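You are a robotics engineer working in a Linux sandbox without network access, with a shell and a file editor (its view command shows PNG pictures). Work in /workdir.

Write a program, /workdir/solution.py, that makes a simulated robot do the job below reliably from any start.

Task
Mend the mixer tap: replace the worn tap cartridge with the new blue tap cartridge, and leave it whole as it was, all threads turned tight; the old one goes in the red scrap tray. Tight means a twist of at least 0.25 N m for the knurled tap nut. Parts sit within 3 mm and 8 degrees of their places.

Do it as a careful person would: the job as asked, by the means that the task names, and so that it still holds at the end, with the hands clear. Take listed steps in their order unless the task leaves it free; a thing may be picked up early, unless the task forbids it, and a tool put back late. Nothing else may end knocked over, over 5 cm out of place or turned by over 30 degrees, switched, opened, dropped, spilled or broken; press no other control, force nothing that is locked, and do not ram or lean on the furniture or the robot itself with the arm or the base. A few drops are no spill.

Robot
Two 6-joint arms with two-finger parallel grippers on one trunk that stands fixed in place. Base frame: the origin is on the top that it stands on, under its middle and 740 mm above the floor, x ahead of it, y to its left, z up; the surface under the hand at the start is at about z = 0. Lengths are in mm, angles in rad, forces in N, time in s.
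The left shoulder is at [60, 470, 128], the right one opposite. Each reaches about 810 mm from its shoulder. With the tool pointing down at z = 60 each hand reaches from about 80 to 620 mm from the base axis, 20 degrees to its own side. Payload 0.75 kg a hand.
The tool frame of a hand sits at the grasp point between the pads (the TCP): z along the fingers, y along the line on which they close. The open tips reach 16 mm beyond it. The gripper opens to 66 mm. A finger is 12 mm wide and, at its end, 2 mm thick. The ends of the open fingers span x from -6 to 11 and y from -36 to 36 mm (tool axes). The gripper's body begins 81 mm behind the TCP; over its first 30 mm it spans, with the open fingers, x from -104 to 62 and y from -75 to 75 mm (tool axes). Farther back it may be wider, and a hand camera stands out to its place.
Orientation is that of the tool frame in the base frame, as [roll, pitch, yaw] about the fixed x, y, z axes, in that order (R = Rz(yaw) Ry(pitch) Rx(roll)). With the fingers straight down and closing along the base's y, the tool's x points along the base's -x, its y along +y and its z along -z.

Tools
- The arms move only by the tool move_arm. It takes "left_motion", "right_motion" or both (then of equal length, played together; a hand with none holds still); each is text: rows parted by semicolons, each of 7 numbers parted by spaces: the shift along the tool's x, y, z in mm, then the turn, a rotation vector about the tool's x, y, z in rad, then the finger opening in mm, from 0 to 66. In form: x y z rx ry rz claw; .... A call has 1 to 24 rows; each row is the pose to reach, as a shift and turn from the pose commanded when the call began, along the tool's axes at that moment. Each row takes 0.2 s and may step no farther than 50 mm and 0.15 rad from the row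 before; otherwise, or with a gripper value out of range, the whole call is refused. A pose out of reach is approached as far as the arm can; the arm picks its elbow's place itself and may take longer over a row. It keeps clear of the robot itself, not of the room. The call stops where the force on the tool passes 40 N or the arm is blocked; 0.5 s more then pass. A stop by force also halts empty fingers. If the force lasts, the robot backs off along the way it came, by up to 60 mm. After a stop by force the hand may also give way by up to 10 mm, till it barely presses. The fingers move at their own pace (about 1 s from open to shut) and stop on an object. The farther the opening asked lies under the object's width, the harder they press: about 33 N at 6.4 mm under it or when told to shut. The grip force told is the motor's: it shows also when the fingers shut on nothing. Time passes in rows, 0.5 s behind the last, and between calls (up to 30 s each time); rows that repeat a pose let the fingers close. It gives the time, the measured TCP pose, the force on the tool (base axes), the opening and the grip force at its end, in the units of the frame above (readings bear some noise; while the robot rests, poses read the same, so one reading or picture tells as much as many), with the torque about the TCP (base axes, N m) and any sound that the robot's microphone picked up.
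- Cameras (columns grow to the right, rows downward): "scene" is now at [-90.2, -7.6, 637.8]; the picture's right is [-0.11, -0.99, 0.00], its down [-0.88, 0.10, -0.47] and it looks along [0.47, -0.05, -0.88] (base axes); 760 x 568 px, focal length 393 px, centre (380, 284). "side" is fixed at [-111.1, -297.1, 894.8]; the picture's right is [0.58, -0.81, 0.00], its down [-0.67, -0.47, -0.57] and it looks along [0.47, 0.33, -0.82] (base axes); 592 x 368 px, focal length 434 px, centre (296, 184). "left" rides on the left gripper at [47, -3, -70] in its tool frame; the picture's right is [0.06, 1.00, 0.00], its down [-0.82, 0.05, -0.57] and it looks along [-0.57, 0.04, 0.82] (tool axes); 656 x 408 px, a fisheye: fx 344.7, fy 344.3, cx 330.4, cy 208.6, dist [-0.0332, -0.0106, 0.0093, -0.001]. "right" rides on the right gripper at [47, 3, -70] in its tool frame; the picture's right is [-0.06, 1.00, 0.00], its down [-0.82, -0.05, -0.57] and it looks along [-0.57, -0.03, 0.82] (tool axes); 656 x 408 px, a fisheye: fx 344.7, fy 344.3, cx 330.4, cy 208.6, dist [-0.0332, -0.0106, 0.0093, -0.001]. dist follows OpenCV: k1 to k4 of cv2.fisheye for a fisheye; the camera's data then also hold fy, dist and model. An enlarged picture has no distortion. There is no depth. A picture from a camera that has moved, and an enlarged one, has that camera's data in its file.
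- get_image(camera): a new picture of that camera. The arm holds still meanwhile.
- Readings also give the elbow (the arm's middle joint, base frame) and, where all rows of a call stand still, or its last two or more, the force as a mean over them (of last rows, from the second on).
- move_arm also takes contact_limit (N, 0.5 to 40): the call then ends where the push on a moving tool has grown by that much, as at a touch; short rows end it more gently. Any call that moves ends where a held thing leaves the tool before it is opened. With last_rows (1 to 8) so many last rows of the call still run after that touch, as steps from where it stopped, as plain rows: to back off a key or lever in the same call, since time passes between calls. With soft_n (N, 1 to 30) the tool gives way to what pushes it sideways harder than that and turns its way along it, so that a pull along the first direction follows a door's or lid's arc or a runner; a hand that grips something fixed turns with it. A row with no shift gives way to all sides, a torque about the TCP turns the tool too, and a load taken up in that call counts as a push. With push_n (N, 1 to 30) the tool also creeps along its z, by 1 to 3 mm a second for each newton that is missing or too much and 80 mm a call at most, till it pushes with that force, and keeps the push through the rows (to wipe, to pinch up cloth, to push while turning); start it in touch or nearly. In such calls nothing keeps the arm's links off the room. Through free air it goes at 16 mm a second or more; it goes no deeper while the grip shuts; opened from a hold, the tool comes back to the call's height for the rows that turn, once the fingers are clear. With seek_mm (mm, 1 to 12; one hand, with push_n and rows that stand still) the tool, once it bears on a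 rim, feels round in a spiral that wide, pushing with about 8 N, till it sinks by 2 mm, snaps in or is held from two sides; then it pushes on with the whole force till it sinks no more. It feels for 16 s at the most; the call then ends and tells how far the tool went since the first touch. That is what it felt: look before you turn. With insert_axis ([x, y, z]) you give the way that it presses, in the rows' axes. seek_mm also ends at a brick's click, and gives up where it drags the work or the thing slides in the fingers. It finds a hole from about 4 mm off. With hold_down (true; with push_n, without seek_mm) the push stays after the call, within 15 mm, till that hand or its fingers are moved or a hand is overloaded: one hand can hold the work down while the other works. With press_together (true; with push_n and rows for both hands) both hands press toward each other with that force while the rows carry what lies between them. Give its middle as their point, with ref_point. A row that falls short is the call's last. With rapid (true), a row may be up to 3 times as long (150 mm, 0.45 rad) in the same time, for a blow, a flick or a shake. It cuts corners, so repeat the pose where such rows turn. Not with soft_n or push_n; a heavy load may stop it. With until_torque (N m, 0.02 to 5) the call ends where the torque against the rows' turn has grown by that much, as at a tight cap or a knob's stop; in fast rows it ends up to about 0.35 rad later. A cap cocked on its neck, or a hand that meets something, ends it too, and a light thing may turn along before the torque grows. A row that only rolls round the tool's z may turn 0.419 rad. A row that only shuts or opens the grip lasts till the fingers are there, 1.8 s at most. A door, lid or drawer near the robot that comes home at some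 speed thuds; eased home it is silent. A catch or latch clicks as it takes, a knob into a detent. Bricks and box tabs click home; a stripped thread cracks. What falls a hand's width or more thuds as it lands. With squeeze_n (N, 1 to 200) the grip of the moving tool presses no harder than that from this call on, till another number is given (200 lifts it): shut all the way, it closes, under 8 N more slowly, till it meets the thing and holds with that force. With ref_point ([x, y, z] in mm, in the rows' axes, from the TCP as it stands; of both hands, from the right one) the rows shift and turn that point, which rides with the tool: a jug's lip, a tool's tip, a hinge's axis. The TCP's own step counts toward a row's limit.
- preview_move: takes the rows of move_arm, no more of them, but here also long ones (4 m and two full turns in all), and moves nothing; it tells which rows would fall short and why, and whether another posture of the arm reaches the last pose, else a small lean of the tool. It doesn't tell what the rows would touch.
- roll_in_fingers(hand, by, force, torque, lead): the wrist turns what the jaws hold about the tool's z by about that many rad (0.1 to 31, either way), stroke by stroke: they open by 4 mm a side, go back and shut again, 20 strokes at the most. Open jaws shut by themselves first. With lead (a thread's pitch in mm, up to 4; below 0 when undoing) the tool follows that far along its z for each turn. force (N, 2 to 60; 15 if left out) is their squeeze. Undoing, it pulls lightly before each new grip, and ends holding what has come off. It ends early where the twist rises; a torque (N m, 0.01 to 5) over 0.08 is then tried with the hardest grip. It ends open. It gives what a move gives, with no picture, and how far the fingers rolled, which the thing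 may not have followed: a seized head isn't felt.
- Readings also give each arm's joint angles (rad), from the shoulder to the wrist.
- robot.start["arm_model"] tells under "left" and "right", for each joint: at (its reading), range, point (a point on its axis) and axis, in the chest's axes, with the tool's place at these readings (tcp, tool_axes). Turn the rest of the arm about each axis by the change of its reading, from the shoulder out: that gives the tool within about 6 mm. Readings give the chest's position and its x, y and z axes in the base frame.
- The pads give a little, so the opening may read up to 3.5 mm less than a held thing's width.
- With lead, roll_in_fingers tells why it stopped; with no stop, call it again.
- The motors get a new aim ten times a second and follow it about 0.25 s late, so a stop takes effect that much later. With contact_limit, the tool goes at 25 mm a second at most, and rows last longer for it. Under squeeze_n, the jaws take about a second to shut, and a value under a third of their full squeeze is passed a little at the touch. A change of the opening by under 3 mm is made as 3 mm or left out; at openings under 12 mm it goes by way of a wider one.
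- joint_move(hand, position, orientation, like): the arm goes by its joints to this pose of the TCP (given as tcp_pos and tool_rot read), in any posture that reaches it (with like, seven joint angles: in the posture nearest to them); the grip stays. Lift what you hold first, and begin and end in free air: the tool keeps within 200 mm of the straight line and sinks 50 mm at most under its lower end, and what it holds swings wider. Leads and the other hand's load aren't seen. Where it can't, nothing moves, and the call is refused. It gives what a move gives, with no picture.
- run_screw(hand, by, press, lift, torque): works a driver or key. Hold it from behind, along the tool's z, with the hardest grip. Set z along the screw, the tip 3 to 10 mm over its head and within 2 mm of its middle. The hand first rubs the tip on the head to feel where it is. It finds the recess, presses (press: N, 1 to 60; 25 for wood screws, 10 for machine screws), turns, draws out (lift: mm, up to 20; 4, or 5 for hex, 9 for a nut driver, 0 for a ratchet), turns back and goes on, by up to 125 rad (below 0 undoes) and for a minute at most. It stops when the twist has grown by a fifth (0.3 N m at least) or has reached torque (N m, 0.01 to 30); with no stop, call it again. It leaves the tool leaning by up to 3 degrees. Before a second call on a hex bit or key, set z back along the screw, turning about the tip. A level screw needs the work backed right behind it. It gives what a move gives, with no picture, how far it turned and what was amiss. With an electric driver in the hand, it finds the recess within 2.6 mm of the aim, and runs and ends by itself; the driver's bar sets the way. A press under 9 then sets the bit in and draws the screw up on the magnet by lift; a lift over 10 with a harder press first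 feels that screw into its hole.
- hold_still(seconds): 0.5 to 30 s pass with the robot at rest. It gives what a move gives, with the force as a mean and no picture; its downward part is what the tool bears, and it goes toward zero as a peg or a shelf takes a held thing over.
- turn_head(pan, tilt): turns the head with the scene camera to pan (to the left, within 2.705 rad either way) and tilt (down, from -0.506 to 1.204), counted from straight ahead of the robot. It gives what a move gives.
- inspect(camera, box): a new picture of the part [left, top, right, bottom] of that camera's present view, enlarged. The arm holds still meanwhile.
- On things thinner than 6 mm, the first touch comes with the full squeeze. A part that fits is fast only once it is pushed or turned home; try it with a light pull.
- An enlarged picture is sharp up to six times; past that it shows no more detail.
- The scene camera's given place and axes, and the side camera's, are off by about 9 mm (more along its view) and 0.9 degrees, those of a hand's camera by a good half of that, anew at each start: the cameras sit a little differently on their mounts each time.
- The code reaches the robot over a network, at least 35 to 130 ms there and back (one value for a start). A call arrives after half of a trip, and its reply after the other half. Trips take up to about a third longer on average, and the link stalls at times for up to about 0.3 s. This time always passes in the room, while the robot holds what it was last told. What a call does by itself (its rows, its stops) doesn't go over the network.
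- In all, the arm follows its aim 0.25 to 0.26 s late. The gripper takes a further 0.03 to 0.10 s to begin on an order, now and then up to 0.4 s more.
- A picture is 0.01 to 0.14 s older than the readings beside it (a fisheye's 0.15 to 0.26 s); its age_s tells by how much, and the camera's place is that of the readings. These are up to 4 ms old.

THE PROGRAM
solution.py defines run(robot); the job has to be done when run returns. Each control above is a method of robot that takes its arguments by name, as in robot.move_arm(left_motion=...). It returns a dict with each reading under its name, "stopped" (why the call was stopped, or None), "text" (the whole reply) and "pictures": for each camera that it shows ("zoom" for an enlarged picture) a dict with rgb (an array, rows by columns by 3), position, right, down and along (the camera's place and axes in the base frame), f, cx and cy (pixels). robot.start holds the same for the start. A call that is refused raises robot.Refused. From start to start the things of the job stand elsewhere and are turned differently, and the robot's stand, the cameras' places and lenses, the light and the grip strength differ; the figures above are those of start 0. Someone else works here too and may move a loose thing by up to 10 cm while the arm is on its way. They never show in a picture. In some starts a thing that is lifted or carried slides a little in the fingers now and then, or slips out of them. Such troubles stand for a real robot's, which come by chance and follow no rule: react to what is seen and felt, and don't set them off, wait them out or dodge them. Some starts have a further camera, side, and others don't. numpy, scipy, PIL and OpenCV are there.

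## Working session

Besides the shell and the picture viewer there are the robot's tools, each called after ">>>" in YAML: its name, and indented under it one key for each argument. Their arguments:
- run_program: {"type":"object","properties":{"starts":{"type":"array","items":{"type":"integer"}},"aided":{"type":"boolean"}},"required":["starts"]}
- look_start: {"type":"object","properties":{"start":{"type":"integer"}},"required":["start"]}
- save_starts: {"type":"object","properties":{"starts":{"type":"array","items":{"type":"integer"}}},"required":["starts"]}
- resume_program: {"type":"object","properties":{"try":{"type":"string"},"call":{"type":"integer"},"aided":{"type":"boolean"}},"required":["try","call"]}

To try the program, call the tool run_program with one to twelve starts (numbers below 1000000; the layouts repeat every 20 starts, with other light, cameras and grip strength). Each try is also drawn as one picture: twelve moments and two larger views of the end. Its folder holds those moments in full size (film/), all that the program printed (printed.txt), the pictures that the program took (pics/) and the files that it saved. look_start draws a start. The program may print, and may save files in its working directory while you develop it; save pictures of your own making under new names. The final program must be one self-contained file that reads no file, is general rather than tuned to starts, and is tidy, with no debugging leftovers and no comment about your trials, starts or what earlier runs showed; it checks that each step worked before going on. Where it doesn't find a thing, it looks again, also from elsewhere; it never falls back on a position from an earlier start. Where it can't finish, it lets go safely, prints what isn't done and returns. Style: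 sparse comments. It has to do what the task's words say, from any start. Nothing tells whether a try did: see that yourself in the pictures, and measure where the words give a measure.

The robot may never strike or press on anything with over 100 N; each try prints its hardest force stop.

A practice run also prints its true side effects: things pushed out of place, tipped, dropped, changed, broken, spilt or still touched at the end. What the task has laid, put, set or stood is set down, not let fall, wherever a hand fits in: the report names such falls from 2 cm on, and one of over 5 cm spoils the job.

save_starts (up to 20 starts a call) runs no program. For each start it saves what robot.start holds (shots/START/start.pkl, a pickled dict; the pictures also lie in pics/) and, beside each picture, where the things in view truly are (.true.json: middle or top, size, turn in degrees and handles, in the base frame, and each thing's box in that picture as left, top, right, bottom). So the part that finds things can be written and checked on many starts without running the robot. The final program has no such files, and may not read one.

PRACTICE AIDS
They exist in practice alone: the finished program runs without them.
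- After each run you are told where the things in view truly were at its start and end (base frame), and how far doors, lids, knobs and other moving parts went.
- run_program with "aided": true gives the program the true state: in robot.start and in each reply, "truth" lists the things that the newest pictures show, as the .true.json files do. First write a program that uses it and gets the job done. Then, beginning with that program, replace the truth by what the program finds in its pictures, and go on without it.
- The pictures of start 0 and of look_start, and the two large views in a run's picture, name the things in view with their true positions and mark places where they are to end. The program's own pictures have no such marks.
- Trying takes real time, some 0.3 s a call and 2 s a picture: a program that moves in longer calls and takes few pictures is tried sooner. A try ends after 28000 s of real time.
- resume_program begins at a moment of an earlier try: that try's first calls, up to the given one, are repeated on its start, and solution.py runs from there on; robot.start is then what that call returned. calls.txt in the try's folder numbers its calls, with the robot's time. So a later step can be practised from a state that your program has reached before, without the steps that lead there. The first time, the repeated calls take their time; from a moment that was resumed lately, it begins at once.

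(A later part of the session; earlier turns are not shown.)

>>> run_program:
  starts: [365,385,405,425]
  aided: true

```text
start 365: the program ran to its end; ended at 684 s after 551 calls; force stops 0; side effects: none; picture: runs/065_start365/film.png
truly, at the start (base frame, mm): blue tap cartridge middle [127.0, -115.0, 40.0], turned 137.0 degrees; chrome dome middle [250.0, -150.0, 131.0], turned -90.0 degrees; mixer lever middle [215.0, -150.0, 178.0], turned -90.0 degrees; red scrap tray top [220.0, 180.0, 4.0], turned -90.0 degrees; mixer tap leaflet middle [474.0, -280.0, 133.0], turned -100.0 degrees; red scrap tray middle [220.0, 180.0, 13.0], turned -90.0 degrees
truly, at the end (base frame, mm): blue tap cartridge middle [248.0, -150.0, 140.0], turned -90.0 degrees; chrome dome middle [250.0, -150.0, 131.0], turned -90.0 degrees; mixer lever middle [216.0, -150.0, 178.0], turned -91.0 degrees; worn tap cartridge middle [209.0, 196.0, 44.0], turned -90.0 degrees; red scrap tray top [220.0, 180.0, 4.0], turned -90.0 degrees; mixer tap leaflet middle [474.0, -280.0, 133.0], turned -100.0 degrees; red scrap tray middle [220.0, 180.0, 13.0], turned -90.0 degrees
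The tap is mended and the worn cartridge is in the tray.
calls 551

start 385: the program ran to its end; ended at 676 s after 552 calls; force stops 0; side effects: none; picture: runs/065_start385/film.png
truly, at the start (base frame, mm): blue tap cartridge middle [127.0, -115.0, 40.0], turned 137.0 degrees; chrome dome middle [250.0, -150.0, 131.0], turned -90.0 degrees; mixer lever middle [216.0, -150.0, 178.0], turned -90.0 degrees; red scrap tray top [220.0, 180.0, 4.0], turned -90.0 degrees; mixer tap leaflet middle [474.0, -280.0, 133.0], turned -100.0 degrees; red scrap tray middle [220.0, 180.0, 13.0], turned -90.0 degrees
truly, at the end (base frame, mm): blue tap cartridge middle [248.0, -150.0, 140.0], turned -89.0 degrees; chrome dome middle [250.0, -151.0, 131.0], turned -89.0 degrees; mixer lever middle [216.0, -150.0, 178.0], turned -90.0 degrees; worn tap cartridge middle [207.0, 195.0, 44.0], turned -89.0 degrees; red scrap tray top [220.0, 180.0, 4.0], turned -90.0 degrees; mixer tap leaflet middle [474.0, -280.0, 133.0], turned -100.0 degrees; red scrap tray middle [220.0, 180.0, 13.0], turned -90.0 degrees
The tap is mended and the worn cartridge is in the tray.
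calls 552

start 405: the program ran to its end; ended at 574 s after 489 calls; force stops 0; side effects: none; picture: runs/065_start405/film.png
truly, at the start (base frame, mm): blue tap cartridge middle [127.0, -115.0, 40.0], turned 137.0 degrees; chrome dome middle [250.0, -150.0, 131.0], turned -90.0 degrees; mixer lever middle [216.0, -150.0, 178.0], turned -90.0 degrees; red scrap tray top [220.0, 180.0, 4.0], turned -90.0 degrees; mixer tap leaflet middle [474.0, -280.0, 133.0], turned -100.0 degrees; red scrap tray middle [220.0, 180.0, 13.0], turned -90.0 degrees
truly, at the end (base frame, mm): blue tap cartridge middle [248.0, -150.0, 140.0], turned -89.0 degrees; chrome dome middle [250.0, -150.0, 131.0], turned -89.0 degrees; mixer lever middle [216.0, -150.0, 178.0], turned -89.0 degrees; worn tap cartridge middle [207.0, 190.0, 44.0], turned -90.0 degrees; red scrap tray top [220.0, 180.0, 4.0], turned -90.0 degrees; mixer tap leaflet middle [474.0, -280.0, 133.0], turned -100.0 degrees; red scrap tray middle [220.0, 180.0, 13.0], turned -90.0 degrees
The tap is mended and the worn cartridge is in the tray.
calls 489

start 425: the program ran to its end; ended at 611 s after 501 calls; force stops 0; side effects: none; picture: runs/065_start425/film.png
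truly, at the start (base frame, mm): blue tap cartridge middle [127.0, -115.0, 40.0], turned 137.0 degrees; chrome dome middle [250.0, -150.0, 131.0], turned -90.0 degrees; mixer lever middle [215.0, -150.0, 178.0], turned -90.0 degrees; red scrap tray top [220.0, 180.0, 4.0], turned -90.0 degrees; mixer tap leaflet middle [474.0, -280.0, 133.0], turned -100.0 degrees; red scrap tray middle [220.0, 180.0, 13.0], turned -90.0 degrees
truly, at the end (base frame, mm): blue tap cartridge middle [248.0, -150.0, 140.0], turned -90.0 degrees; chrome dome middle [249.0, -151.0, 131.0], turned -90.0 degrees; mixer lever middle [215.0, -150.0, 178.0], turned -90.0 degrees; worn tap cartridge middle [206.0, 195.0, 44.0], turned -90.0 degrees; red scrap tray top [220.0, 180.0, 4.0], turned -90.0 degrees; mixer tap leaflet middle [474.0, -280.0, 133.0], turned -100.0 degrees; red scrap tray middle [220.0, 180.0, 13.0], turned -90.0 degrees
The tap is mended and the worn cartridge is in the tray.
calls 501
```

```bash
cd /workdir && for s in 365 385 405 425; do echo == $s; sed -n '/PUT ON blue/,/PUT ON nut/p' runs/065_start$s/log.txt | cut -c1-220 | head -70; done
```

```text
== 365
PUT ON blue cartridge
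  #220 pic {'right_motion': '14.6330 25.1828 -58.6434 0.0096 0.0062 0.0407 30.0000; 26.8661 44.3192 -40.6519 0.0151 0.0123 0.0953 30.0000; 39.0858 63.2819 -22.6741 0.0218 0.0174 0.1498 30.0000; 51.2425 82.0947 -4.7051 0.
  #221 pic {'right_motion': '12.4550 19.6447 11.9596 0.0055 0.0070 0.0530 30.0000; 24.9155 39.1329 23.9061 0.0121 0.0132 0.1060 30.0000; 37.3344 58.4749 35.8420 0.0196 0.0183 0.1589 30.0000; 49.6661 77.6924 47.7678 0.027
   grasp right [0.0 0.0 0.0 | 0.0 0.0 180.0] 0 0 17.0
  #222 t=282.7 r 15 [147.16 258.62 183.5   -0.05   0.33   0.74  17.  ]  p=[142.4, -135.7, 139.5] w=17.2 g=0.1 F=[-2.0, -4.9, -0.7] T=[-0.11, 0.04, 0.08] 
  #223 t=283.5 r 1 [ 6.92  3.17  1.94  0.    0.02  0.01 17.  ]  p=[139.5, -128.0, 139.3] w=17.2 g=0.0 F=[-1.2, -4.6, -0.7] T=[-0.13, 0.02, 0.1] 
  #224 pic {'camera': 'right', 'box': [110, 0, 550, 240]}
   on table blue cartridge [123.3 -121.2 -0.3 | 0.1 0.6 152.8] 0.71 TRUE c=124 -115 40 foot=0 yaw=-133 tilt=0
lug [0.03 0.33 0.03 0.04]
  #225 t=285.0 r 2 [ 0.  0.  0.  0.  0.  0. 17.]  p=[139.3, -127.1, 140.5] w=17.2 g=0.0 F=[-1.8, -4.0, -1.2] T=[-0.06, 0.06, 0.07] 
  #226 t=287.1 r 7 [  1.51  -0.97 -39.13   0.     0.    -0.01  17.  ]  p=[147.3, -134.8, 169.8] w=17.2 g=0.0 F=[-0.3, 0.6, -3.4] T=[0.16, -0.06, -0.09] 
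  #227 pic {'right_motion': '41.6112 -5.8605 -92.2159 0.0597 -0.0140 -0.3203 17.0000; 40.2009 -5.6785 -84.2253 0.1158 -0.0144 -0.6201 17.0000; 38.7738 -5.5037 -76.2229 0.1749 0.0011 -0.9187 17.0000; 37.3330 -5.3323 -68.2
   preview 17 right hand would fall short: row 11, 12, 13, 14, 15, 16, 17 (row 11: joint 6 at its end (1 is at the shoulder); short by 3.0 mm and 1.937 rad; another posture of the arm reaches the last pose)
  #228 pic {'right_motion': '19.8141 0.7856 -38.3570 0.0562 -0.0121 -0.3128 17.0000; 20.9396 4.2113 -33.6678 0.1128 -0.0109 -0.6163 17.0000; 22.0324 7.6259 -28.9673 0.1719 0.0060 -0.9182 17.0000; 23.0946 11.0366 -24.2645
   preview 17 right hand would fall short: row 11, 12, 13, 14, 15, 16, 17 (row 11: joint 6 at its end (1 is at the shoulder); short by 2.0 mm and 1.902 rad; another posture of the arm reaches the last pose)
   grasp right [44.4 0.0 -14.1 | -39.1 0.0 0.0] 0 0 40.0
  #229 t=291.8 r 18 [ 7.78 22.96 32.23  0.38  0.24 -2.04 40.  ]  p=[151.4, -105.6, 150.3] w=40.1 g=0.0 F=[-2.2, -6.4, -2.4] T=[0.15, -0.07, -0.06] 
  #230 t=296.0 r 18 [-32.14   0.11   6.31  -0.41   0.29  -2.15  40.  ]  p=[156.2, -73.4, 138.7] w=40.1 g=0.1 F=[-3.6, -8.9, -2.1] T=[0.17, -0.04, -0.03] 
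  #231 t=298.0 r 7 [ 17.9  -12.34  15.76  -0.08  -0.07  -0.54  40.  ]  p=[157.1, -64.1, 112.8] w=40.1 g=0.1 F=[-3.0, -7.9, -1.3] T=[0.1, -0.01, -0.03] 
  #232 t=298.9 r 1 [ 2.11 -1.06  9.14 -0.   -0.02 -0.01 40.  ]  p=[154.0, -65.3, 108.7] w=40.1 g=0.1 F=[0.8, 1.6, 2.6] T=[-0.15, 0.07, 0.02] 
  #233 pic {'camera': 'right', 'box': [110, 0, 550, 240]}
   on table blue cartridge [122.2 -124.3 -0.4 | 0.1 2.7 -132.8] 0.83 TRUE c=124 -115 40 foot=0 yaw=-133 tilt=0
  #234 t=300.7 r 3 [ 1.99 12.83 24.39  0.17 -0.05  0.23 40.  ]  p=[155.5, -87.1, 77.3] w=40.1 g=0.1 F=[3.5, 9.7, -1.7] T=[-0.15, 0.06, 0.06] 
  #235 t=301.5 r 1 [-6.6  -0.87  3.29  0.01  0.02  0.   40.  ]  p=[152.1, -91.0, 80.5] w=40.1 g=0.0 F=[4.7, 8.7, -0.8] T=[-0.14, 0.07, 0.06] 
  #236 t=302.3 r 1 [-0.78 -1.34  2.73 -0.    0.   -0.01 40.  ]  p=[148.7, -91.6, 79.2] w=40.1 g=0.0 F=[4.8, 9.7, -1.4] T=[-0.13, 0.01, 0.09] 
  #237 pic {'camera': 'right', 'box': [110, 0, 550, 240]}
   on table blue cartridge [121.2 -123.0 0.9 | 1.1 2.6 -133.0] 0.82 TRUE c=124 -115 40 foot=0 yaw=-133 tilt=0
  #238 t=304.4 r 5 [ 0.88  1.04 35.04  0.01 -0.01 -0.   40.  ]  p=[131.0, -108.8, 53.5] w=40.1 g=0.2 F=[3.8, 8.8, -1.4] T=[-0.16, 0.06, 0.05] 
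  #239 t=305.2 r 1 [-0.36  0.3   6.41  0.01 -0.   -0.   40.  ]  p=[127.7, -111.8, 51.1] w=39.8 g=0.0 F=[5.4, 11.8, -1.1] T=[-0.31, 0.01, 0.3] 
  #240 t=306.0 r 1 [ 1.01  0.44  5.51 -0.   -0.01  0.01 40.  ]  p=[127.3, -111.5, 50.5] w=39.6 g=0.1 F=[6.4, 13.3, 1.8] T=[-0.42, 0.05, 0.42] 
  #241 t=306.8 r 1 [ 0.62  1.08  7.05 -0.01 -0.01  0.01 40.  ]  p=[127.1, -111.1, 49.4] w=39.0 g=0.1 F=[9.1, 23.7, 5.3] T=[-0.93, 0.02, 0.92] 
  #242 t=307.9 r 2 [ 0.  0.  0.  0.  0.  0. 40.]  p=[127.1, -111.1, 49.4] w=38.9 g=0.1 F=[10.5, 23.8, 6.3] T=[-0.98, 0.05, 1.0] 
  #243 t=309.9 r 7 [ -0.91  -1.77 -39.9   -0.    -0.    -0.01  40.  ]  p=[139.1, -98.6, 74.8] w=40.1 g=0.0 F=[-3.0, -7.0, 0.2] T=[0.16, -0.06, -0.04] 
  #244 t=314.1 r 18 [-123.72  153.62  -44.23    0.53    0.11    1.76   40.  ]  p=[204.6, -245.4, 194.9] w=40.1 g=0.0 F=[4.4, 4.4, 1.9] T=[-0.07, 0.15, 0.01] 
  #245 t=318.6 r 19 [ 166.63   46.82 -109.42    0.31   -0.44    2.     40.  ]  p=[275.0, -408.3, 294.3] w=40.1 g=0.0 F=[0.7, 0.4, -2.6] T=[0.09, -0.17, 0.02] 
  #246 t=319.7 r turn_head  {'pan': -0.25, 'tilt': 1.1} p=[275.0, -408.3, 294.6] w=40.1 g=0.0 F=[0.4, 0.5, -3.1] T=[0.1, -0.15, 0.03] 
  #247 t=320.8 r hold_still  {'seconds': 0.5} p=[275.1, -408.4, 294.8] w=40.1 g=0.0 F=[0.4, 0.6, -2.9] T=[0.07, -0.17, 0.0] 
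  #248 pic {'camera': 'scene'}
  #249 pic {'camera': 'scene', 'box': [356, 308, 483, 403]}
search blue cartridge [  61.98 -127.74   20.  ] 0.02 0.00 0.00 [57.2 -138.9 0.0 | 0.0 0.0 124.1] TRUE c=124 -115 40 foot=0 yaw=-133 tilt=0
  #250 pic {'camera': 'scene', 'box': [302, 279, 426, 372]}
search blue cartridge [136.39 -51.69  20.  ] 0.02 0.00 0.00 [130.1 -34.1 0.0 | 0.0 0.0 27.5] TRUE c=124 -115 40 foot=0 yaw=-133 tilt=0
  #251 pic {'camera': 'scene', 'box': [369, 314, 496, 409]}
search blue cartridge [  46.94 -145.72   20.  ] 0.02 0.00 0.00 [57.5 -138.6 0.0 | 0.0 0.0 -168.2] TRUE c=124 -115 40 foot=0 yaw=-133 tilt=0
  #252 pic {'camera': 'scene', 'box': [395, 299, 519, 392]}
search blue cartridge [  62.69 -193.34   20.  ] 0.02 0.00 0.00 [84.5 -202.8 0.0 | 0.0 0.0 -4.7] TRUE c=124 -115 40 foot=0 yaw=-133 tilt=0
  #253 pic {'camera': 'scene', 'box': [285, 302, 412, 397]}
search blue cartridge [101.15 -16.07  20.  ] 0.02 0.00 0.00 [113.7 -13.5 0.0 | 0.0 0.0 164.6] TRUE c=124 -115 40 foot=0 yaw=-133 tilt=0
  #254 pic {'camera': 'scene', 'box': [339, 280, 464, 373]}
search blue cartridge [ 118.14 -112.7    20.  ] 0.02 0.67 0.14 [122.0 -115.9 0.0 | 0.0 0.0 135.6] TRUE c=124 -115 40 foot=0 yaw=-133 tilt=0
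  #255 t=342.8 r turn_head  {'pan': -0.25, 'tilt': 1.1} p=[274.9, -408.7, 297.5] w=40.1 g=0.0 F=[0.8, 0.7, -1.1] T=[0.04, -0.01, 0.02] 
  #256 t=343.9 r hold_still  {'seconds': 0.5} p=[274.9, -408.7, 297.5] w=40.1 g=0.1 F=[0.3, 0.5, 0.7] T=[0.06, -0.01, 0.02] 
  #257 pic {'camera': 'scene'}
  #258 pic {'right_motion': '15.0004 23.5902 -59.2804 0.0076 0.0042 -0.1787 40.0000; 27.3160 43.2841 -41.7723 0.0096 0.0097 -0.3433 40.0000; 39.6106 62.8062 -24.2755 0.0115 0.0156 -0.5080 40.0000; 51.8371 82.1823 -6.7854
  #259 pic {'right_motion': '12.5588 20.0248 11.4600 0.0032 0.0050 -0.1660 40.0000; 25.1153 39.8957 22.9100 0.0062 0.0104 -0.3319 40.0000; 37.6244 59.6251 34.3524 0.0089 0.0160 -0.4977 40.0000; 50.0432 79.2360 45.7873 0.
   grasp right [0.0 0.0 0.0 | 0.0 0.0 0.0] 0 0 30
  #260 t=349.6 r 22 [181.33 284.67 185.74   0.42   0.24  -2.3   30.  ]  p=[110.5, -106.0, 133.5] w=30.1 g=0.0 F=[0.6, -6.2, -0.4] T=[-0.07, 0.03, -0.01] 
  #261 t=350.4 r 1 [-6.23  2.76 -2.41 -0.   -0.03 -0.02 30.  ]  p=[104.3, -102.2, 132.4] w=30.1 g=0.0 F=[0.1, -4.8, -1.4] T=[-0.14, -0.08, -0.05] 
  #262 pic {'camera': 'right', 'box': [110, 0, 550, 240]}
   on table blue cartridge [121.2 -122.6 -0.8 | 0.5 0.2 139.5] 0.64 TRUE c=124 -115 40 foot=0 yaw=-133 tilt=0
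lug [0.04 0.86 0.02 0.03]
  #263 t=351.9 r 2 [ 0.  0.  0.  0.  0.  0. 30.]  p=[103.4, -101.5, 132.7] w=30.1 g=0.1 F=[0.2, -5.3, -1.3] T=[-0.12, -0.07, -0.03] 
  #264 t=353.9 r 7 [ -0.85   1.57 -39.27   0.     0.01  -0.01  30.  ]  p=[95.9, -93.1, 170.1] w=30.1 g=0.0 F=[-0.4, -6.0, -2.0] T=[0.16, 0.05, -0.01] 
  #265 pic {'right_motion': '24.4400 1.4222 -63.2794 0.0097 0.0175 0.2712 30.0000; 25.2812 1.6281 -53.3008 0.0199 0.0337 0.5560 30.0000; 26.1377 1.8344 -43.3211 0.0352 0.0474 0.8399 30.0000; 27.0091 2.0412 -33.3413 0.055
  #266 pic {'right_motion': '0.4968 0.8493 -1.8418 0.0047 0.0176 0.2796 30.0000; -0.3800 1.6101 0.6331 0.0144 0.0341 0.5599 30.0000; -1.2527 2.3714 3.1092 0.0293 0.0485 0.8402 30.0000; -2.1218 3.1326 5.5857 0.0493 0.0598
   grasp right [0.0 38.5 9.5 | -0.0 -29.9 90.0] 0 0 30
  #267 t=358.7 r 18 [-3.41  4.71 31.27  0.16  0.06  2.09 30.  ]  p=[95.1, -97.8, 143.4] w=30.1 g=0.0 F=[0.4, 0.6, 2.8] T=[-0.12, 0.07, -0.05] 
  #268 t=361.3 r 10 [ 3.96  1.78 14.37  0.02 -0.06  0.99 30.  ]  p=[96.0, -102.4, 129.3] w=30.1 g=0.0 F=[0.1, 1.2, 3.1] T=[-0.15, 0.02, -0.07] 
  #269 pic {'camera': 'right', 'box': [110, 0, 550, 240]}
   on table blue cartridge [127.0 -125.3 -3.3 | -1.7 1.4 -133.6] 0.83 TRUE c=124 -115 40 foot=0 yaw=-133 tilt=0
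== 385
PUT ON blue cartridge
  #220 pic {'right_motion': '15.1042 25.2593 -58.1268 0.0118 0.0069 0.0452 30.0000; 27.2337 44.1051 -39.6462 0.0185 0.0136 0.1067 30.0000; 39.3250 62.7430 -21.1824 0.0265 0.0190 0.1681 30.0000; 51.3210 81.2076 -2.7297 0.
  #221 pic {'right_motion': '12.4201 19.3694 12.4462 0.0066 0.0079 0.0598 30.0000; 24.8226 38.5495 24.8774 0.0146 0.0148 0.1196 30.0000; 37.1515 57.5596 37.2961 0.0236 0.0203 0.1793 30.0000; 49.3559 76.4330 49.7032 0.033
   grasp right [0.0 0.0 0.0 | 0.0 0.0 180.0] 0 0 30
  #222 t=267.6 r 15 [145.24 253.89 189.65  -0.05   0.32   0.83  30.  ]  p=[141.1, -136.3, 137.6] w=30.0 g=0.0 F=[-2.2, -4.8, -1.0] T=[-0.15, 0.05, 0.09] 
  #223 t=268.4 r 1 [ 6.78  1.58  0.06  0.    0.02  0.   30.  ]  p=[138.8, -130.1, 139.6] w=30.0 g=0.0 F=[-1.7, -4.1, -1.6] T=[-0.04, -0.03, 0.02] 
  #224 pic {'camera': 'right', 'box': [110, 0, 550, 240]}
   on table blue cartridge [124.6 -119.5 1.4 | 0.2 -0.2 130.4] 0.78 TRUE c=127 -114 40 foot=0 yaw=-133 tilt=0
lug [0.04 0.67 0.02 0.04]
  #225 t=269.8 r 2 [ 0.  0.  0.  0.  0.  0. 30.]  p=[139.0, -129.2, 139.6] w=30.0 g=0.1 F=[-1.9, -4.3, -0.5] T=[-0.05, -0.04, 0.05] 
  #226 t=271.9 r 7 [  2.45  -2.11 -40.1    0.     0.    -0.01  30.  ]  p=[145.5, -138.3, 171.5] w=30.0 g=0.3 F=[-1.1, 0.1, -4.8] T=[0.11, -0.15, -0.05] 
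  #227 pic {'right_motion': '29.7584 -6.3329 -58.8981 0.0205 -0.0398 -0.3466 30.0000; 28.7355 -6.3981 -47.3227 0.0455 -0.0762 -0.6788 30.0000; 27.6712 -6.4668 -35.7629 0.0819 -0.1069 -1.0124 30.0000; 26.5673 -6.5354 -24.
  #228 pic {'right_motion': '2.7987 -0.8903 2.8987 0.0166 -0.0385 -0.3412 30.0000; 5.5507 -1.7683 5.7928 0.0437 -0.0725 -0.6820 30.0000; 8.2597 -2.6300 8.6788 0.0812 -0.1009 -1.0220 30.0000; 10.9278 -3.4732 11.5559 0.129
   grasp right [0.0 0.0 0.0 | 0.0 0.0 -90.0] 0 0 30
  #229 t=276.4 r 18 [21.32 -5.53 37.42  0.55 -0.21 -2.01 30.  ]  p=[120.4, -116.1, 153.3] w=30.0 g=0.1 F=[0.1, -5.5, -1.8] T=[0.1, 0.0, -0.03] 
  #230 t=278.9 r 10 [-7.31 14.65 11.61  0.2   0.16 -0.96 30.  ]  p=[108.9, -105.6, 141.0] w=30.0 g=0.1 F=[-0.1, -6.4, -1.9] T=[0.16, 0.05, 0.0] 
  #231 pic {'camera': 'right', 'box': [110, 0, 550, 240]}
   on table blue cartridge [126.5 -120.8 0.3 | -0.5 -0.3 -132.8] 0.68 TRUE c=127 -114 40 foot=0 yaw=-133 tilt=0
lug [0.96 0.03 0.03 0.03]
  #232 t=280.9 r 5 [10.63 -1.27 29.37  0.01 -0.35 -0.12 30.  ]  p=[119.4, -117.6, 112.7] w=30.0 g=0.1 F=[0.8, 6.8, 0.1] T=[-0.14, 0.02, 0.02] 
  #233 t=281.7 r 1 [ 3.23  1.39  3.46  0.01 -0.01  0.   30.  ]  p=[120.0, -121.0, 109.0] w=30.0 g=0.1 F=[1.8, 6.9, -0.3] T=[-0.17, -0.01, 0.03] 
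  #234 t=282.5 r 1 [ 0.36 -0.42  3.76  0.    0.    0.01 30.  ]  p=[120.9, -121.3, 107.2] w=30.0 g=0.0 F=[0.5, 4.4, 0.6] T=[-0.18, -0.02, 0.0] 
  #235 t=283.2 r 1 [-0.41  0.02  3.99 -0.    0.01 -0.   30.  ]  p=[121.6, -121.4, 106.2] w=30.0 g=0.1 F=[0.9, 3.3, 1.7] T=[-0.2, 0.07, 0.0] 
  #236 t=284.0 r 1 [-0.89  0.57  4.09 -0.01  0.    0.   30.  ]  p=[120.7, -121.1, 104.4] w=30.0 g=0.0 F=[-0.2, -1.3, 1.7] T=[0.02, 0.0, 0.01] 
  #237 t=284.8 r 1 [-0.19  0.1   2.2  -0.01  0.01 -0.   30.  ]  p=[119.6, -121.1, 101.8] w=30.0 g=0.0 F=[0.0, -2.0, 1.5] T=[0.11, -0.03, -0.03] 
  #238 pic {'camera': 'right', 'box': [110, 0, 550, 240]}
   on table blue cartridge [126.4 -120.9 -3.7 | -0.4 -0.3 -131.5] 0.72 TRUE c=127 -114 40 foot=0 yaw=-133 tilt=0
  #239 t=286.1 r 2 [ 1.77 -1.63 18.76 -0.    0.   -0.02 30.  ]  p=[120.9, -120.2, 85.0] w=30.0 g=0.1 F=[0.1, 0.8, 2.3] T=[-0.19, 0.01, 0.03] 
  #240 t=286.8 r 1 [ 1.31  0.16  9.08  0.   -0.    0.   30.  ]  p=[120.7, -120.9, 75.2] w=30.0 g=0.1 F=[0.0, 0.7, 2.6] T=[-0.14, 0.0, 0.02] 
  #241 t=287.6 r 1 [ 0.73 -0.35  3.26  0.   -0.    0.   30.  ]  p=[120.8, -121.8, 70.5] w=30.0 g=0.1 F=[0.4, 0.7, 1.6] T=[-0.16, 0.09, 0.0] 
  #242 pic {'camera': 'right', 'box': [110, 0, 550, 240]}
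   on table blue cartridge [126.3 -120.3 -2.7 | 0.0 -0.6 -132.1] 0.0 TRUE c=127 -114 40 foot=0 yaw=-133 tilt=0
  #243 t=288.9 r 2 [ 0.  0.  0.  0.  0.  0. 30.]  p=[120.8, -122.0, 70.2] w=30.0 g=0.0 F=[0.3, 1.4, 2.7] T=[-0.14, 0.07, 0.02] 
  #244 t=290.8 r 7 [ -2.66   2.01 -40.22  -0.    -0.    -0.01  30.  ]  p=[119.0, -125.5, 99.9] w=30.0 g=0.1 F=[0.3, 0.6, -4.0] T=[0.14, -0.08, 0.04] 
  #245 t=295.0 r 18 [ 240.8    71.21 -164.52    0.01   -0.08    1.9    30.  ]  p=[237.1, -350.7, 257.5] w=30.0 g=0.1 F=[-0.1, 0.2, -3.0] T=[0.03, -0.15, -0.02] 
  #246 t=296.8 r 6 [ -6.39 -62.65 -44.48  -0.01  -0.02   0.48  30.  ]  p=[268.0, -410.0, 299.5] w=30.0 g=0.1 F=[-2.6, 0.4, -3.5] T=[-0.01, -0.18, -0.02] 
  #247 t=297.8 r turn_head  {'pan': -0.25, 'tilt': 1.1} p=[268.3, -409.9, 299.8] w=30.0 g=0.1 F=[-2.9, -0.2, -3.6] T=[0.01, -0.2, -0.03] 
  #248 t=298.9 r hold_still  {'seconds': 0.5} p=[268.4, -409.9, 300.0] w=30.0 g=0.2 F=[-3.3, 0.5, -3.4] T=[0.0, -0.17, -0.02] 
  #249 pic {'camera': 'scene'}
  #250 pic {'camera': 'scene', 'box': [307, 275, 428, 364]}
search blue cartridge [136.53 -53.35  20.  ] 0.02 0.00 0.00 [128.8 -34.3 0.0 | 0.0 0.0 -176.7] TRUE c=127 -114 40 foot=0 yaw=-133 tilt=0
  #251 pic {'camera': 'scene', 'box': [397, 293, 517, 383]}
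search blue cartridge [  65.01 -195.81   20.  ] 0.02 0.00 0.00 [86.8 -204.4 0.0 | 0.0 0.0 22.1] TRUE c=127 -114 40 foot=0 yaw=-133 tilt=0
  #252 pic {'camera': 'scene', 'box': [292, 297, 415, 388]}
search blue cartridge [101.57 -20.66  20.  ] 0.02 0.00 0.00 [116.0 -10.4 0.0 | 0.0 0.0 -100.1] TRUE c=127 -114 40 foot=0 yaw=-133 tilt=0
  #253 pic {'camera': 'scene', 'box': [270, 285, 391, 375]}
search blue cartridge [134.56  13.57  20.  ] 0.02 0.00 0.00 [134.7 -6.0 0.0 | 0.0 0.0 178.9] TRUE c=127 -114 40 foot=0 yaw=-133 tilt=0
  #254 pic {'camera': 'scene', 'box': [406, 221, 516, 303]}
search blue cartridge [ 206.08 -253.64   20.  ] 0.02 0.00 0.00 [201.7 -269.7 0.0 | 0.0 0.0 -161.4] TRUE c=127 -114 40 foot=0 yaw=-133 tilt=0
search blue cartridge [ 206.08 -253.64   20.  ] 0.15 -0.05 -0.05 [199.2 -242.4 4.6 | -5.0 -27.6 110.5] TRUE c=127 -114 40 foot=0 yaw=-133 tilt=0
  #255 pic {'camera': 'scene', 'box': [343, 275, 463, 365]}
search blue cartridge [ 120.04 -113.37   20.  ] 0.02 0.76 0.16 [124.1 -116.2 0.0 | 0.0 0.0 -132.0] TRUE c=127 -114 40 foot=0 yaw=-133 tilt=0
  #256 t=324.9 r turn_head  {'pan': -0.25, 'tilt': 1.1} p=[269.0, -409.9, 301.5] w=30.0 g=0.1 F=[-1.5, -0.1, 0.7] T=[-0.01, -0.03, -0.02] 
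< truncated lines 126-162 >
... 0.11  2.1  -0.   -0.    0.   30.  ]  p=[124.9, -124.4, 72.1] w=30.0 g=0.0 F=[0.1, 1.3, 3.8] T=[-0.16, 0.07, -0.02] 
  #234 pic {'camera': 'right', 'box': [110, 0, 550, 240]}
   on table blue cartridge [121.7 -125.3 -1.5 | -0.1 1.0 -134.3] 0.81 TRUE c=122 -116 40 foot=0 yaw=-133 tilt=0
  #235 t=285.4 r 2 [0. 0. 0. 0. 0. 0. 0.]  p=[120.9, -124.0, 71.5] w=7.0 g=29.8 F=[-2.0, 1.1, 4.7] T=[-0.21, 0.0, -0.03] 
  #236 t=287.8 r 9 [ 20.4   13.28 -30.24   0.     0.    -0.01   0.  ]  p=[122.6, -104.4, 92.1] w=7.0 g=29.7 F=[-0.8, -2.6, -3.9] T=[0.23, 0.02, -0.05] 
  #237 pic {'camera': 'right', 'box': [110, 0, 550, 240]}
   in hand blue cartridge [0.0 0.0 0.0 | 0.0 0.0 -90.0] 0.38 at [-126.0 44.7 19.8 | -0.1 2.0 -134.7] TRUE c=-123 52 61 foot=21 yaw=-135 tilt=1 [0.33, 0.19, 0.16]
  #238 pic {'camera': 'scene'}
   spot [-4.0 -164.0 0.0 | 0.0 0.0 0.0] 280.1301021338669
  #239 t=293.5 r 18 [ 28.35 -97.45 -20.22  -0.01  -0.01  -1.71   0.  ]  p=[30.4, -138.7, 119.9] w=7.0 g=30.2 F=[0.6, 6.4, -0.3] T=[-0.14, 0.03, -0.03] 
  #240 t=295.7 r 8 [32.44 14.47 26.03 -0.   -0.   -0.64  0.  ]  p=[-3.3, -154.5, 101.5] w=7.0 g=30.1 F=[0.7, 0.7, 1.3] T=[-0.18, -0.02, -0.04] 
  #241 pic {'camera': 'right', 'box': [110, 0, 550, 240]}
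   in hand blue cartridge [2.7 -0.3 2.4 | -0.7 -0.2 -90.7] 0.45 at [-248.1 -5.1 31.4 | -0.1 -1.9 -0.9] TRUE c=-253 5 72 foot=32 yaw=0 tilt=1 [0.33, 0.2, 0.45]
  #242 t=297.7 r 2 [ 4.77 -0.2  11.26  0.    0.03 -0.01  0.  ]  p=[-3.8, -158.1, 91.0] w=7.0 g=29.1 F=[-0.9, 1.4, 2.6] T=[-0.2, -0.07, 0.0] 
  #243 t=298.4 r 1 [ 0.99 -0.26  7.76 -0.    0.    0.01  0.  ]  p=[-4.1, -159.0, 84.1] w=7.0 g=30.3 F=[-0.3, 0.6, 1.6] T=[-0.18, -0.04, 0.04] 
  #244 t=299.2 r 1 [ 0.21 -0.5   4.84  0.   -0.    0.    0.  ]  p=[-3.5, -159.9, 78.7] w=7.0 g=29.6 F=[0.2, 0.5, 2.3] T=[-0.15, 0.05, 0.0] 
  #245 t=300.0 r 1 [-0.48  0.24  2.44  0.   -0.    0.    0.  ]  p=[-3.7, -159.2, 75.6] w=7.0 g=29.9 F=[0.4, 0.7, 1.9] T=[-0.19, -0.02, -0.02] 
  #246 t=301.6 r 5 [0. 0. 0. 0. 0. 0. 0.] {'push_n': 4, 'insert_axis': array([-0.04, -0.06,  1.  ])} p=[-3.3, -158.0, 69.7] w=7.0 g=30.2 F=[1.1, 0.0, 13.5] T=[-0.26, -0.01, 0.05] 
  #247 t=303.2 r 5 [0. 0. 0. 0. 0. 0. 0.] {'push_n': 4, 'insert_axis': array([-0.04, -0.06,  1.  ])} p=[-3.4, -158.0, 69.9] w=7.0 g=29.9 F=[-1.0, 2.7, 3.5] T=[0.15, 0.03, -0.03] 
   down [-3.9 -162.3 -0.3 | 0.1 -0.1 0.1] TRUE c=-9 -150 40 foot=0 yaw=1 tilt=1
  #248 t=304.6 r 2 [ 0.  0.  0.  0.  0.  0. 30.]  p=[-3.5, -159.0, 69.8] w=30.0 g=0.1 F=[0.6, 0.3, 0.9] T=[-0.05, 0.04, -0.01] 
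  #249 t=306.6 r 7 [  0.33   2.69 -47.86  -0.01  -0.    -0.01  30.  ]  p=[-4.4, -160.7, 108.7] w=30.0 g=0.1 F=[-0.3, 1.3, -3.8] T=[0.19, 0.06, -0.05] 
  #250 pic {'right_motion': '3.7987 2.5862 -70.9074 -0.0057 -0.0042 0.2513 30.0000; 3.0353 1.8660 -64.9556 -0.0097 -0.0089 0.5163 30.0000; 2.2718 1.1369 -59.0021 -0.0150 -0.0127 0.7813 30.0000; 1.5085 0.3989 -53.0467 -0.
  #251 pic {'right_motion': '0.0742 -0.1108 -8.1897 -0.0032 -0.0055 0.2625 30.0000; 0.1489 -0.2280 -16.3782 -0.0079 -0.0102 0.5251 30.0000; 0.2245 -0.3514 -24.5652 -0.0138 -0.0138 0.7875 30.0000; 0.3014 -0.4806 -32.7504 
   grasp right [0.0 0.0 0.0 | 0.0 0.0 0.0] 0 0 30
  #252 t=311.0 r 17 [ -5.74 -21.53 -32.05  -0.32   0.26   1.55  30.  ]  p=[18.6, -152.6, 144.4] w=30.0 g=0.1 F=[0.0, 5.8, -0.1] T=[0.0, -0.05, 0.0] 
  #253 pic {'camera': 'right', 'box': [110, 0, 550, 240]}
   on table blue cartridge [-5.8 -160.9 -1.2 | -0.1 0.5 0.0] 0.92 TRUE c=-9 -151 40 foot=0 yaw=1 tilt=0
lug [0.94 0.03 0.02 0.04]
  #254 t=313.1 r 5 [ 7.92 -5.24 35.77  0.02 -0.36  0.02 30.  ]  p=[-2.2, -159.8, 116.5] w=30.0 g=0.0 F=[1.9, -3.5, -0.2] T=[-0.15, 0.02, 0.03] 
  #255 t=313.9 r 1 [ 0.97  3.71  8.7  -0.   -0.01 -0.01 30.  ]  p=[-2.8, -156.3, 109.1] w=30.0 g=0.0 F=[0.7, -3.2, 0.6] T=[-0.17, 0.04, -0.04] 
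  #256 t=314.7 r 1 [ 0.12  0.16  5.37 -0.   -0.   -0.   30.  ]  p=[-4.1, -153.2, 106.1] w=30.0 g=0.1 F=[0.2, 0.1, 2.1] T=[-0.19, -0.01, -0.02] 
  #257 t=315.5 r 1 [-1.5  -2.88  4.38  0.01  0.    0.   30.  ]  p=[-3.8, -154.8, 102.5] w=30.0 g=0.0 F=[-0.4, 1.0, 2.4] T=[-0.04, -0.04, 0.01] 
  #258 pic {'camera': 'right', 'box': [110, 0, 550, 240]}
   on table blue cartridge [-4.7 -163.6 -3.7 | -0.5 0.8 0.4] 0.74 TRUE c=-9 -151 40 foot=0 yaw=1 tilt=0
  #259 t=316.9 r 2 [-2.66 -3.12 19.6   0.01 -0.   -0.   30.  ]  p=[-1.8, -159.1, 82.5] w=30.0 g=0.0 F=[-0.6, 1.3, 3.2] T=[-0.16, -0.02, -0.02] 
  #260 t=317.6 r 1 [ 0.14  0.57  6.58  0.   -0.    0.01 30.  ]  p=[-1.7, -159.0, 76.3] w=30.0 g=0.0 F=[0.2, 1.5, 2.1] T=[-0.18, -0.04, 0.02] 
  #261 t=318.4 r 1 [ 0.19  0.35  4.4  -0.   -0.   -0.   30.  ]  p=[-1.4, -158.3, 71.6] w=30.0 g=0.0 F=[0.1, 1.3, 2.7] T=[-0.13, -0.03, 0.03] 
  #262 t=319.2 r 1 [ 0.45 -0.56  1.75 -0.   -0.   -0.   30.  ]  p=[-2.2, -158.6, 69.6] w=30.0 g=0.1 F=[0.4, 1.8, 3.1] T=[-0.17, -0.06, -0.01] 
  #263 pic {'camera': 'right', 'box': [110, 0, 550, 240]}
   on table blue cartridge [-3.7 -163.2 -3.5 | -0.6 0.8 0.2] 0.81 TRUE c=-9 -151 40 foot=0 yaw=1 tilt=0
  #264 t=320.4 r 1 [-1.07  0.16  0.48 -0.   -0.01  0.   30.  ]  p=[-2.1, -159.1, 68.1] w=30.0 g=0.0 F=[-0.1, 2.0, 2.2] T=[-0.19, -0.01, 0.0] 
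  #265 t=321.2 r 1 [-1.02  0.62 -0.02 -0.   -0.    0.   30.  ]  p=[-0.7, -159.5, 67.1] w=30.0 g=0.0 F=[-0.6, -0.8, 2.5] T=[-0.02, 0.02, -0.04] 
  #266 t=322.6 r 2 [0. 0. 0. 0. 0. 0. 0.]  p=[-0.3, -159.5, 67.0] w=7.0 g=29.9 F=[-0.4, -1.7, 1.0] T=[0.13, 0.04, -0.02] 
  #267 t=324.4 r 6 [  1.22  -1.18 -30.     0.     0.    -0.01   0.  ]  p=[-0.3, -163.3, 87.4] w=7.0 g=30.4 F=[0.5, -0.1, -5.1] T=[0.14, 0.05, 0.01] 
  #268 pic {'camera': 'right', 'box': [110, 0, 550, 240]}
   in hand blue cartridge [-1.0 -0.1 2.6 | 0.2 0.2 -0.4] 0.79 at [-246.9 -18.3 17.4 | -1.3 2.5 -0.2] TRUE c=-253 -5 60 foot=20 yaw=1 tilt=2 [0.79]
  #269 t=328.2 r 15 [-243.86   29.37 -140.52   -0.08    0.04   -0.03    0.  ]  p=[246.0, -152.5, 225.4] w=7.0 g=29.8 F=[-3.2, -4.1, -5.0] T=[0.07, -0.1, -0.01] 
  #270 pic {'camera': 'right', 'box': [110, 0, 550, 240]}
   sight jump [-0.06  0.26 -0.1 ]
   in hand blue cartridge [-1.2 -0.3 1.8 | 0.6 0.3 -0.6] 0.72 at [-3.7 -0.1 154.6 | 1.4 -0.8 0.0] TRUE c=-5 -1 196 foot=155 yaw=0 tilt=2 [0.72]
  #271 t=329.4 r 1 [-2.16  0.82  5.75  0.01 -0.03  0.    0.  ]  p=[248.9, -152.1, 222.6] w=7.0 g=30.5 F=[-1.5, -3.6, -1.1] T=[-0.12, 0.15, 0.02] 
== 425
PUT ON blue cartridge
  #223 pic {'right_motion': '14.6071 24.8738 -58.8017 0.0088 0.0057 0.0438 30.0000; 26.9981 43.9754 -40.9053 0.0138 0.0113 0.1012 30.0000; 39.3842 62.8954 -23.0211 0.0198 0.0161 0.1583 30.0000; 51.7135 81.6541 -5.1441 0.
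  #224 pic {'right_motion': '12.5785 19.5817 11.8528 0.0049 0.0065 0.0558 30.0000; 25.1731 39.0054 23.6953 0.0108 0.0123 0.1116 30.0000; 37.7359 58.2773 35.5297 0.0177 0.0170 0.1673 30.0000; 50.2196 77.4158 47.3565 0.025
   grasp right [0.0 0.0 0.0 | 0.0 0.0 180.0] 0 0 17.0
  #225 t=286.2 r 15 [149.32 256.14 182.2   -0.06   0.33   0.78  17.  ]  p=[140.7, -136.0, 136.7] w=16.9 g=0.0 F=[-2.1, -4.3, -1.0] T=[-0.08, 0.05, 0.05] 
  #226 t=287.1 r 1 [ 6.31  2.14 -0.3   0.    0.02  0.   17.  ]  p=[139.2, -129.5, 139.2] w=16.9 g=0.1 F=[-2.0, -4.1, -1.7] T=[0.09, -0.13, -0.02] 
  #227 pic {'camera': 'right', 'box': [110, 0, 550, 240]}
   on table blue cartridge [125.2 -123.2 -0.0 | -0.1 0.6 131.6] 0.89 TRUE c=126 -116 40 foot=0 yaw=-133 tilt=0
lug [0.03 0.66 0.03 0.04]
  #228 t=288.6 r 2 [ 0.  0.  0.  0.  0.  0. 17.]  p=[138.9, -128.7, 139.7] w=16.9 g=0.1 F=[-1.1, -4.0, -1.8] T=[0.1, -0.03, -0.05] 
  #229 t=290.7 r 7 [  1.69  -0.78 -39.8    0.     0.    -0.01  17.  ]  p=[146.5, -136.8, 170.7] w=16.9 g=0.1 F=[0.8, 0.6, -3.5] T=[0.21, -0.04, -0.09] 
  #230 pic {'right_motion': '29.1063 -4.7159 -59.4946 0.0191 -0.0369 -0.3407 17.0000; 28.0851 -5.1300 -48.0244 0.0432 -0.0719 -0.6700 17.0000; 27.0286 -5.5537 -36.5662 0.0783 -0.1014 -1.0008 17.0000; 25.9374 -5.9835 -25.
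  #231 pic {'right_motion': '2.7254 -0.9795 2.7355 0.0161 -0.0365 -0.3378 17.0000; 5.4080 -1.9566 5.4691 0.0422 -0.0688 -0.6752 17.0000; 8.0498 -2.9278 8.1971 0.0781 -0.0958 -1.0121 17.0000; 10.6522 -3.8902 10.9185 0.123
   grasp right [0.0 0.0 0.0 | 0.0 0.0 -90.0] 0 0 30
  #232 t=295.6 r 18 [21.57 -6.21 36.8   0.54 -0.2  -2.   30.  ]  p=[121.5, -117.8, 152.7] w=30.0 g=0.1 F=[-0.7, -5.1, -1.4] T=[0.12, 0.0, -0.04] 
  #233 t=298.2 r 10 [-6.48 14.77 11.54  0.2   0.16 -0.95 30.  ]  p=[109.4, -108.7, 140.7] w=30.0 g=0.2 F=[0.1, -6.4, -1.1] T=[0.19, 0.02, -0.03] 
  #234 t=299.1 r 1 [-5.57  1.73  6.5  -0.02  0.01 -0.01 30.  ]  p=[106.7, -107.8, 133.3] w=30.0 g=0.1 F=[-0.6, -5.6, -1.0] T=[-0.15, -0.04, -0.01] 
  #235 pic {'camera': 'right', 'box': [110, 0, 550, 240]}
   on table blue cartridge [123.9 -124.8 -0.7 | 0.4 0.2 -133.2] 0.61 TRUE c=126 -116 40 foot=0 yaw=-133 tilt=0
lug [0.95 0.03 0.03 0.04]
  #236 t=301.2 r 5 [11.61 -2.32 22.89  0.   -0.36 -0.08 30.  ]  p=[117.0, -116.4, 111.1] w=30.0 g=0.0 F=[1.4, 6.2, 0.6] T=[-0.15, -0.01, -0.01] 
  #237 t=302.0 r 1 [ 5.13  1.73  2.89  0.01 -0.    0.01 30.  ]  p=[118.0, -121.3, 107.3] w=30.0 g=0.1 F=[1.4, 7.6, 0.3] T=[-0.18, 0.09, 0.0] 
  #238 t=302.9 r 1 [ 0.86 -0.7   3.19  0.01  0.    0.   30.  ]  p=[119.7, -121.3, 104.7] w=30.0 g=0.0 F=[0.8, 6.1, 0.2] T=[-0.16, 0.09, 0.04] 
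  #239 t=303.7 r 1 [-0.21  0.66  2.7  -0.    0.   -0.   30.  ]  p=[120.7, -122.1, 103.2] w=30.0 g=0.0 F=[1.3, 5.7, 1.8] T=[-0.16, 0.07, -0.02] 
  #240 t=304.6 r 1 [-1.52  0.94  2.26 -0.01 -0.   -0.   30.  ]  p=[118.6, -120.9, 102.8] w=30.0 g=0.0 F=[-0.1, 0.8, -0.5] T=[0.07, 0.02, -0.01] 
  #241 pic {'camera': 'right', 'box': [110, 0, 550, 240]}
   on table blue cartridge [123.8 -124.2 -2.4 | 1.3 0.1 -132.0] 0.72 TRUE c=126 -116 40 foot=0 yaw=-133 tilt=0
  #242 t=306.0 r 2 [ 2.22 -1.84 18.45 -0.02 -0.01 -0.02 30.  ]  p=[119.5, -121.0, 89.2] w=30.0 g=0.0 F=[-0.1, 0.6, 2.8] T=[-0.16, 0.03, 0.0] 
  #243 t=307.0 r 2 [ 1.44 -1.05 11.9  -0.01  0.    0.   30.  ]  p=[121.4, -121.0, 77.9] w=30.0 g=0.1 F=[0.6, 0.9, 2.0] T=[-0.15, 0.02, 0.05] 
  #244 t=307.8 r 1 [-0.23  0.6   4.76 -0.    0.01  0.01 30.  ]  p=[121.2, -121.9, 70.9] w=30.0 g=0.1 F=[0.0, -1.1, 1.9] T=[-0.04, 0.02, 0.03] 
  #245 t=308.8 r 1 [-1.07  0.05  0.77  0.01 -0.   -0.   30.  ]  p=[120.0, -120.0, 69.5] w=30.0 g=0.1 F=[0.7, 2.3, 1.4] T=[-0.08, 0.08, -0.01] 
  #246 t=309.6 r 1 [ 1.11  0.44 -0.08 -0.   -0.   -0.   30.  ]  p=[119.9, -120.3, 69.3] w=30.0 g=0.0 F=[0.0, 2.6, 0.7] T=[0.04, -0.02, 0.03] 
  #247 pic {'camera': 'right', 'box': [110, 0, 550, 240]}
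   on table blue cartridge [125.1 -124.3 -1.7 | 1.7 0.2 -132.9] 0.73 TRUE c=126 -116 40 foot=0 yaw=-133 tilt=0
  #248 t=310.8 r 1 [ 2.16 -1.12 -0.23 -0.01 -0.01  0.02 30.  ]  p=[121.9, -120.9, 68.7] w=30.0 g=0.1 F=[0.9, 3.1, 0.3] T=[0.05, -0.02, 0.04] 
  #249 t=312.3 r 2 [0. 0. 0. 0. 0. 0. 0.]  p=[118.0, -122.1, 68.7] w=7.0 g=33.0 F=[-1.0, 3.1, 2.5] T=[-0.13, 0.0, -0.03] 
  #250 t=314.7 r 9 [-23.57 -17.41 -29.59  -0.    -0.    -0.01   0.  ]  p=[121.8, -98.2, 92.9] w=7.0 g=33.4 F=[-0.5, -2.3, -3.0] T=[0.16, 0.02, 0.01] 
  #251 pic {'camera': 'right', 'box': [110, 0, 550, 240]}
   in hand blue cartridge [-0.2 0.0 2.6 | -0.2 -0.2 90.4] 0.65 at [-124.2 49.0 22.9 | 2.2 1.3 -133.1] TRUE c=-123 57 65 foot=24 yaw=-133 tilt=1 [0.65]
  #252 pic {'camera': 'scene'}
   spot [148.0 -268.0 0.0 | 0.0 0.0 0.5] 260.1330699344488
  #253 t=319.8 r 18 [ 56.37  49.93 -86.95   0.01  -0.02   1.73   0.  ]  p=[127.2, -171.3, 179.9] w=7.0 g=32.9 F=[2.4, 5.6, 2.1] T=[-0.17, 0.01, 0.01] 
  #254 t=324.8 r 22 [ 36.12 -91.37  85.46  -0.04  -0.02   2.23   0.  ]  p=[138.5, -264.1, 97.8] w=7.0 g=32.6 F=[0.1, 0.3, 2.3] T=[-0.16, 0.03, 0.0] 
  #255 pic {'camera': 'right', 'box': [110, 0, 550, 240]}
   in hand blue cartridge [-0.3 0.2 2.8 | -0.2 -0.4 90.4] 0.67 at [-102.1 -109.8 27.9 | -0.1 -1.3 0.2] TRUE c=-108 -106 69 foot=28 yaw=1 tilt=4 [0.67]
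  #256 t=325.9 r 1 [-5.25  1.24  7.63 -0.   -0.02  0.01  0.  ]  p=[138.5, -268.8, 89.7] w=7.0 g=32.8 F=[-0.6, 0.9, 2.0] T=[-0.1, 0.04, 0.02] 
  #257 t=326.8 r 1 [-0.44  0.74  6.8   0.   -0.01 -0.    0.  ]  p=[139.2, -270.0, 82.7] w=7.0 g=32.9 F=[-0.5, 0.0, 1.7] T=[-0.17, 0.04, 0.01] 
  #258 t=327.6 r 1 [ 0.73 -0.18  3.9   0.   -0.   -0.    0.  ]  p=[139.6, -269.1, 78.6] w=7.0 g=33.6 F=[-0.2, 1.4, 1.0] T=[-0.16, 0.05, 0.04] 
  #259 t=328.5 r 1 [-0.18 -0.51  1.79  0.   -0.   -0.    0.  ]  p=[139.5, -269.0, 77.2] w=7.0 g=33.0 F=[-0.3, 0.0, 2.6] T=[-0.15, 0.04, 0.04] 
  #260 t=330.1 r 5 [0. 0. 0. 0. 0. 0. 0.] {'push_n': 4, 'insert_axis': array([-0.04,  0.07,  1.  ])} p=[138.8, -269.2, 70.7] w=7.0 g=32.8 F=[0.7, 0.5, 3.0] T=[-0.18, 0.06, -0.01] 
  #261 t=331.8 r 5 [0. 0. 0. 0. 0. 0. 0.] {'push_n': 4, 'insert_axis': array([-0.03,  0.08,  1.  ])} p=[139.4, -268.2, 69.5] w=7.0 g=33.2 F=[0.1, 0.0, 10.0] T=[-0.19, 0.03, 0.02] 
   down [148.2 -266.9 -0.3 | -0.1 -0.0 1.0] TRUE c=141 -261 40 foot=0 yaw=1 tilt=1
  #262 t=333.0 r 2 [ 0.  0.  0.  0.  0.  0. 30.]  p=[139.1, -268.4, 69.2] w=30.0 g=0.0 F=[0.6, -0.5, 1.8] T=[-0.02, 0.0, 0.0] 
  #263 t=335.0 r 7 [  1.58  -2.8  -48.42   0.01   0.    -0.01  30.  ]  p=[136.9, -271.7, 109.2] w=30.0 g=0.1 F=[-0.6, 1.1, -4.2] T=[0.15, -0.08, 0.0] 
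  #264 pic {'right_motion': '2.0208 -4.6048 -70.7791 0.0006 0.0037 -0.2773 30.0000; 3.1762 -3.6315 -64.7226 -0.0034 0.0057 -0.5390 30.0000; 4.3309 -2.6501 -58.6681 -0.0078 0.0067 -0.8007 30.0000; 5.4848 -1.6607 -52.6156 
  #265 pic {'right_motion': '1.3158 -0.0645 -8.0816 -0.0024 0.0027 -0.2649 30.0000; 2.6304 -0.1179 -16.1637 -0.0054 0.0047 -0.5297 30.0000; 3.9442 -0.1608 -24.2465 -0.0091 0.0060 -0.7944 30.0000; 5.2574 -0.1941 -32.3299 
   grasp right [0.0 0.0 0.0 | 0.0 0.0 0.0] 0 0 30
  #266 t=339.6 r 17 [ 12.58  23.86 -30.62   0.24   0.27  -1.57  30.  ]  p=[162.4, -261.5, 142.2] w=30.0 g=0.1 F=[-2.5, -2.6, -1.6] T=[0.05, -0.16, -0.1] 
  #267 pic {'camera': 'right', 'box': [110, 0, 550, 240]}
   on table blue cartridge [146.9 -262.0 2.1 | -0.0 -0.2 0.8] 0.88 TRUE c=141 -260 40 foot=0 yaw=1 tilt=0
lug [0.94 0.03 0.03 0.03]
  #268 t=341.7 r 5 [12.13 -1.81 30.9   0.01 -0.34  0.   30.  ]  p=[142.2, -258.2, 120.1] w=30.0 g=0.0 F=[2.1, 5.3, 1.6] T=[-0.18, 0.09, 0.01] 
  #269 t=342.5 r 1 [ 1.74 -2.59  9.1  -0.   -0.01  0.01 30.  ]  p=[139.5, -260.4, 110.8] w=30.0 g=0.0 F=[2.7, 4.5, 0.6] T=[-0.15, 0.13, -0.01] 
  #270 t=343.5 r 1 [-0.42 -0.03  3.73 -0.    0.    0.   30.  ]  p=[139.4, -260.7, 108.0] w=30.0 g=0.0 F=[0.9, -1.0, 1.8] T=[-0.14, 0.02, 0.03] 
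  #271 t=344.3 r 1 [-0.52  0.25  2.94  0.01  0.01 -0.   30.  ]  p=[139.8, -260.6, 105.8] w=30.0 g=0.0 F=[0.1, -0.8, 2.2] T=[-0.1, 0.06, 0.0] 
  #272 pic {'camera': 'right', 'box': [110, 0, 550, 240]}
   on table blue cartridge [148.3 -266.0 -0.6 | -0.4 0.3 0.7] 0.78 TRUE c=141 -260 40 foot=0 yaw=1 tilt=0
  #273 t=345.8 r 2 [-2.08 -3.59 19.7   0.01 -0.    0.   30.  ]  p=[140.4, -260.6, 88.0] w=30.0 g=0.1 F=[-0.1, 0.9, 3.0] T=[-0.16, 0.07, 0.01] 
  #274 t=346.6 r 1 [-1.28 -3.31  8.95  0.   -0.01  0.01 30.  ]  p=[141.1, -264.6, 79.6] w=30.0 g=0.1 F=[0.0, 0.7, 2.0] T=[-0.14, 0.13, -0.02] 
  #275 t=347.4 r 1 [-0.08  0.59  4.68  0.01 -0.    0.   30.  ]  p=[141.2, -264.3, 73.9] w=30.0 g=0.1 F=[0.2, 0.0, 3.3] T=[-0.19, 0.03, 0.01] 
```

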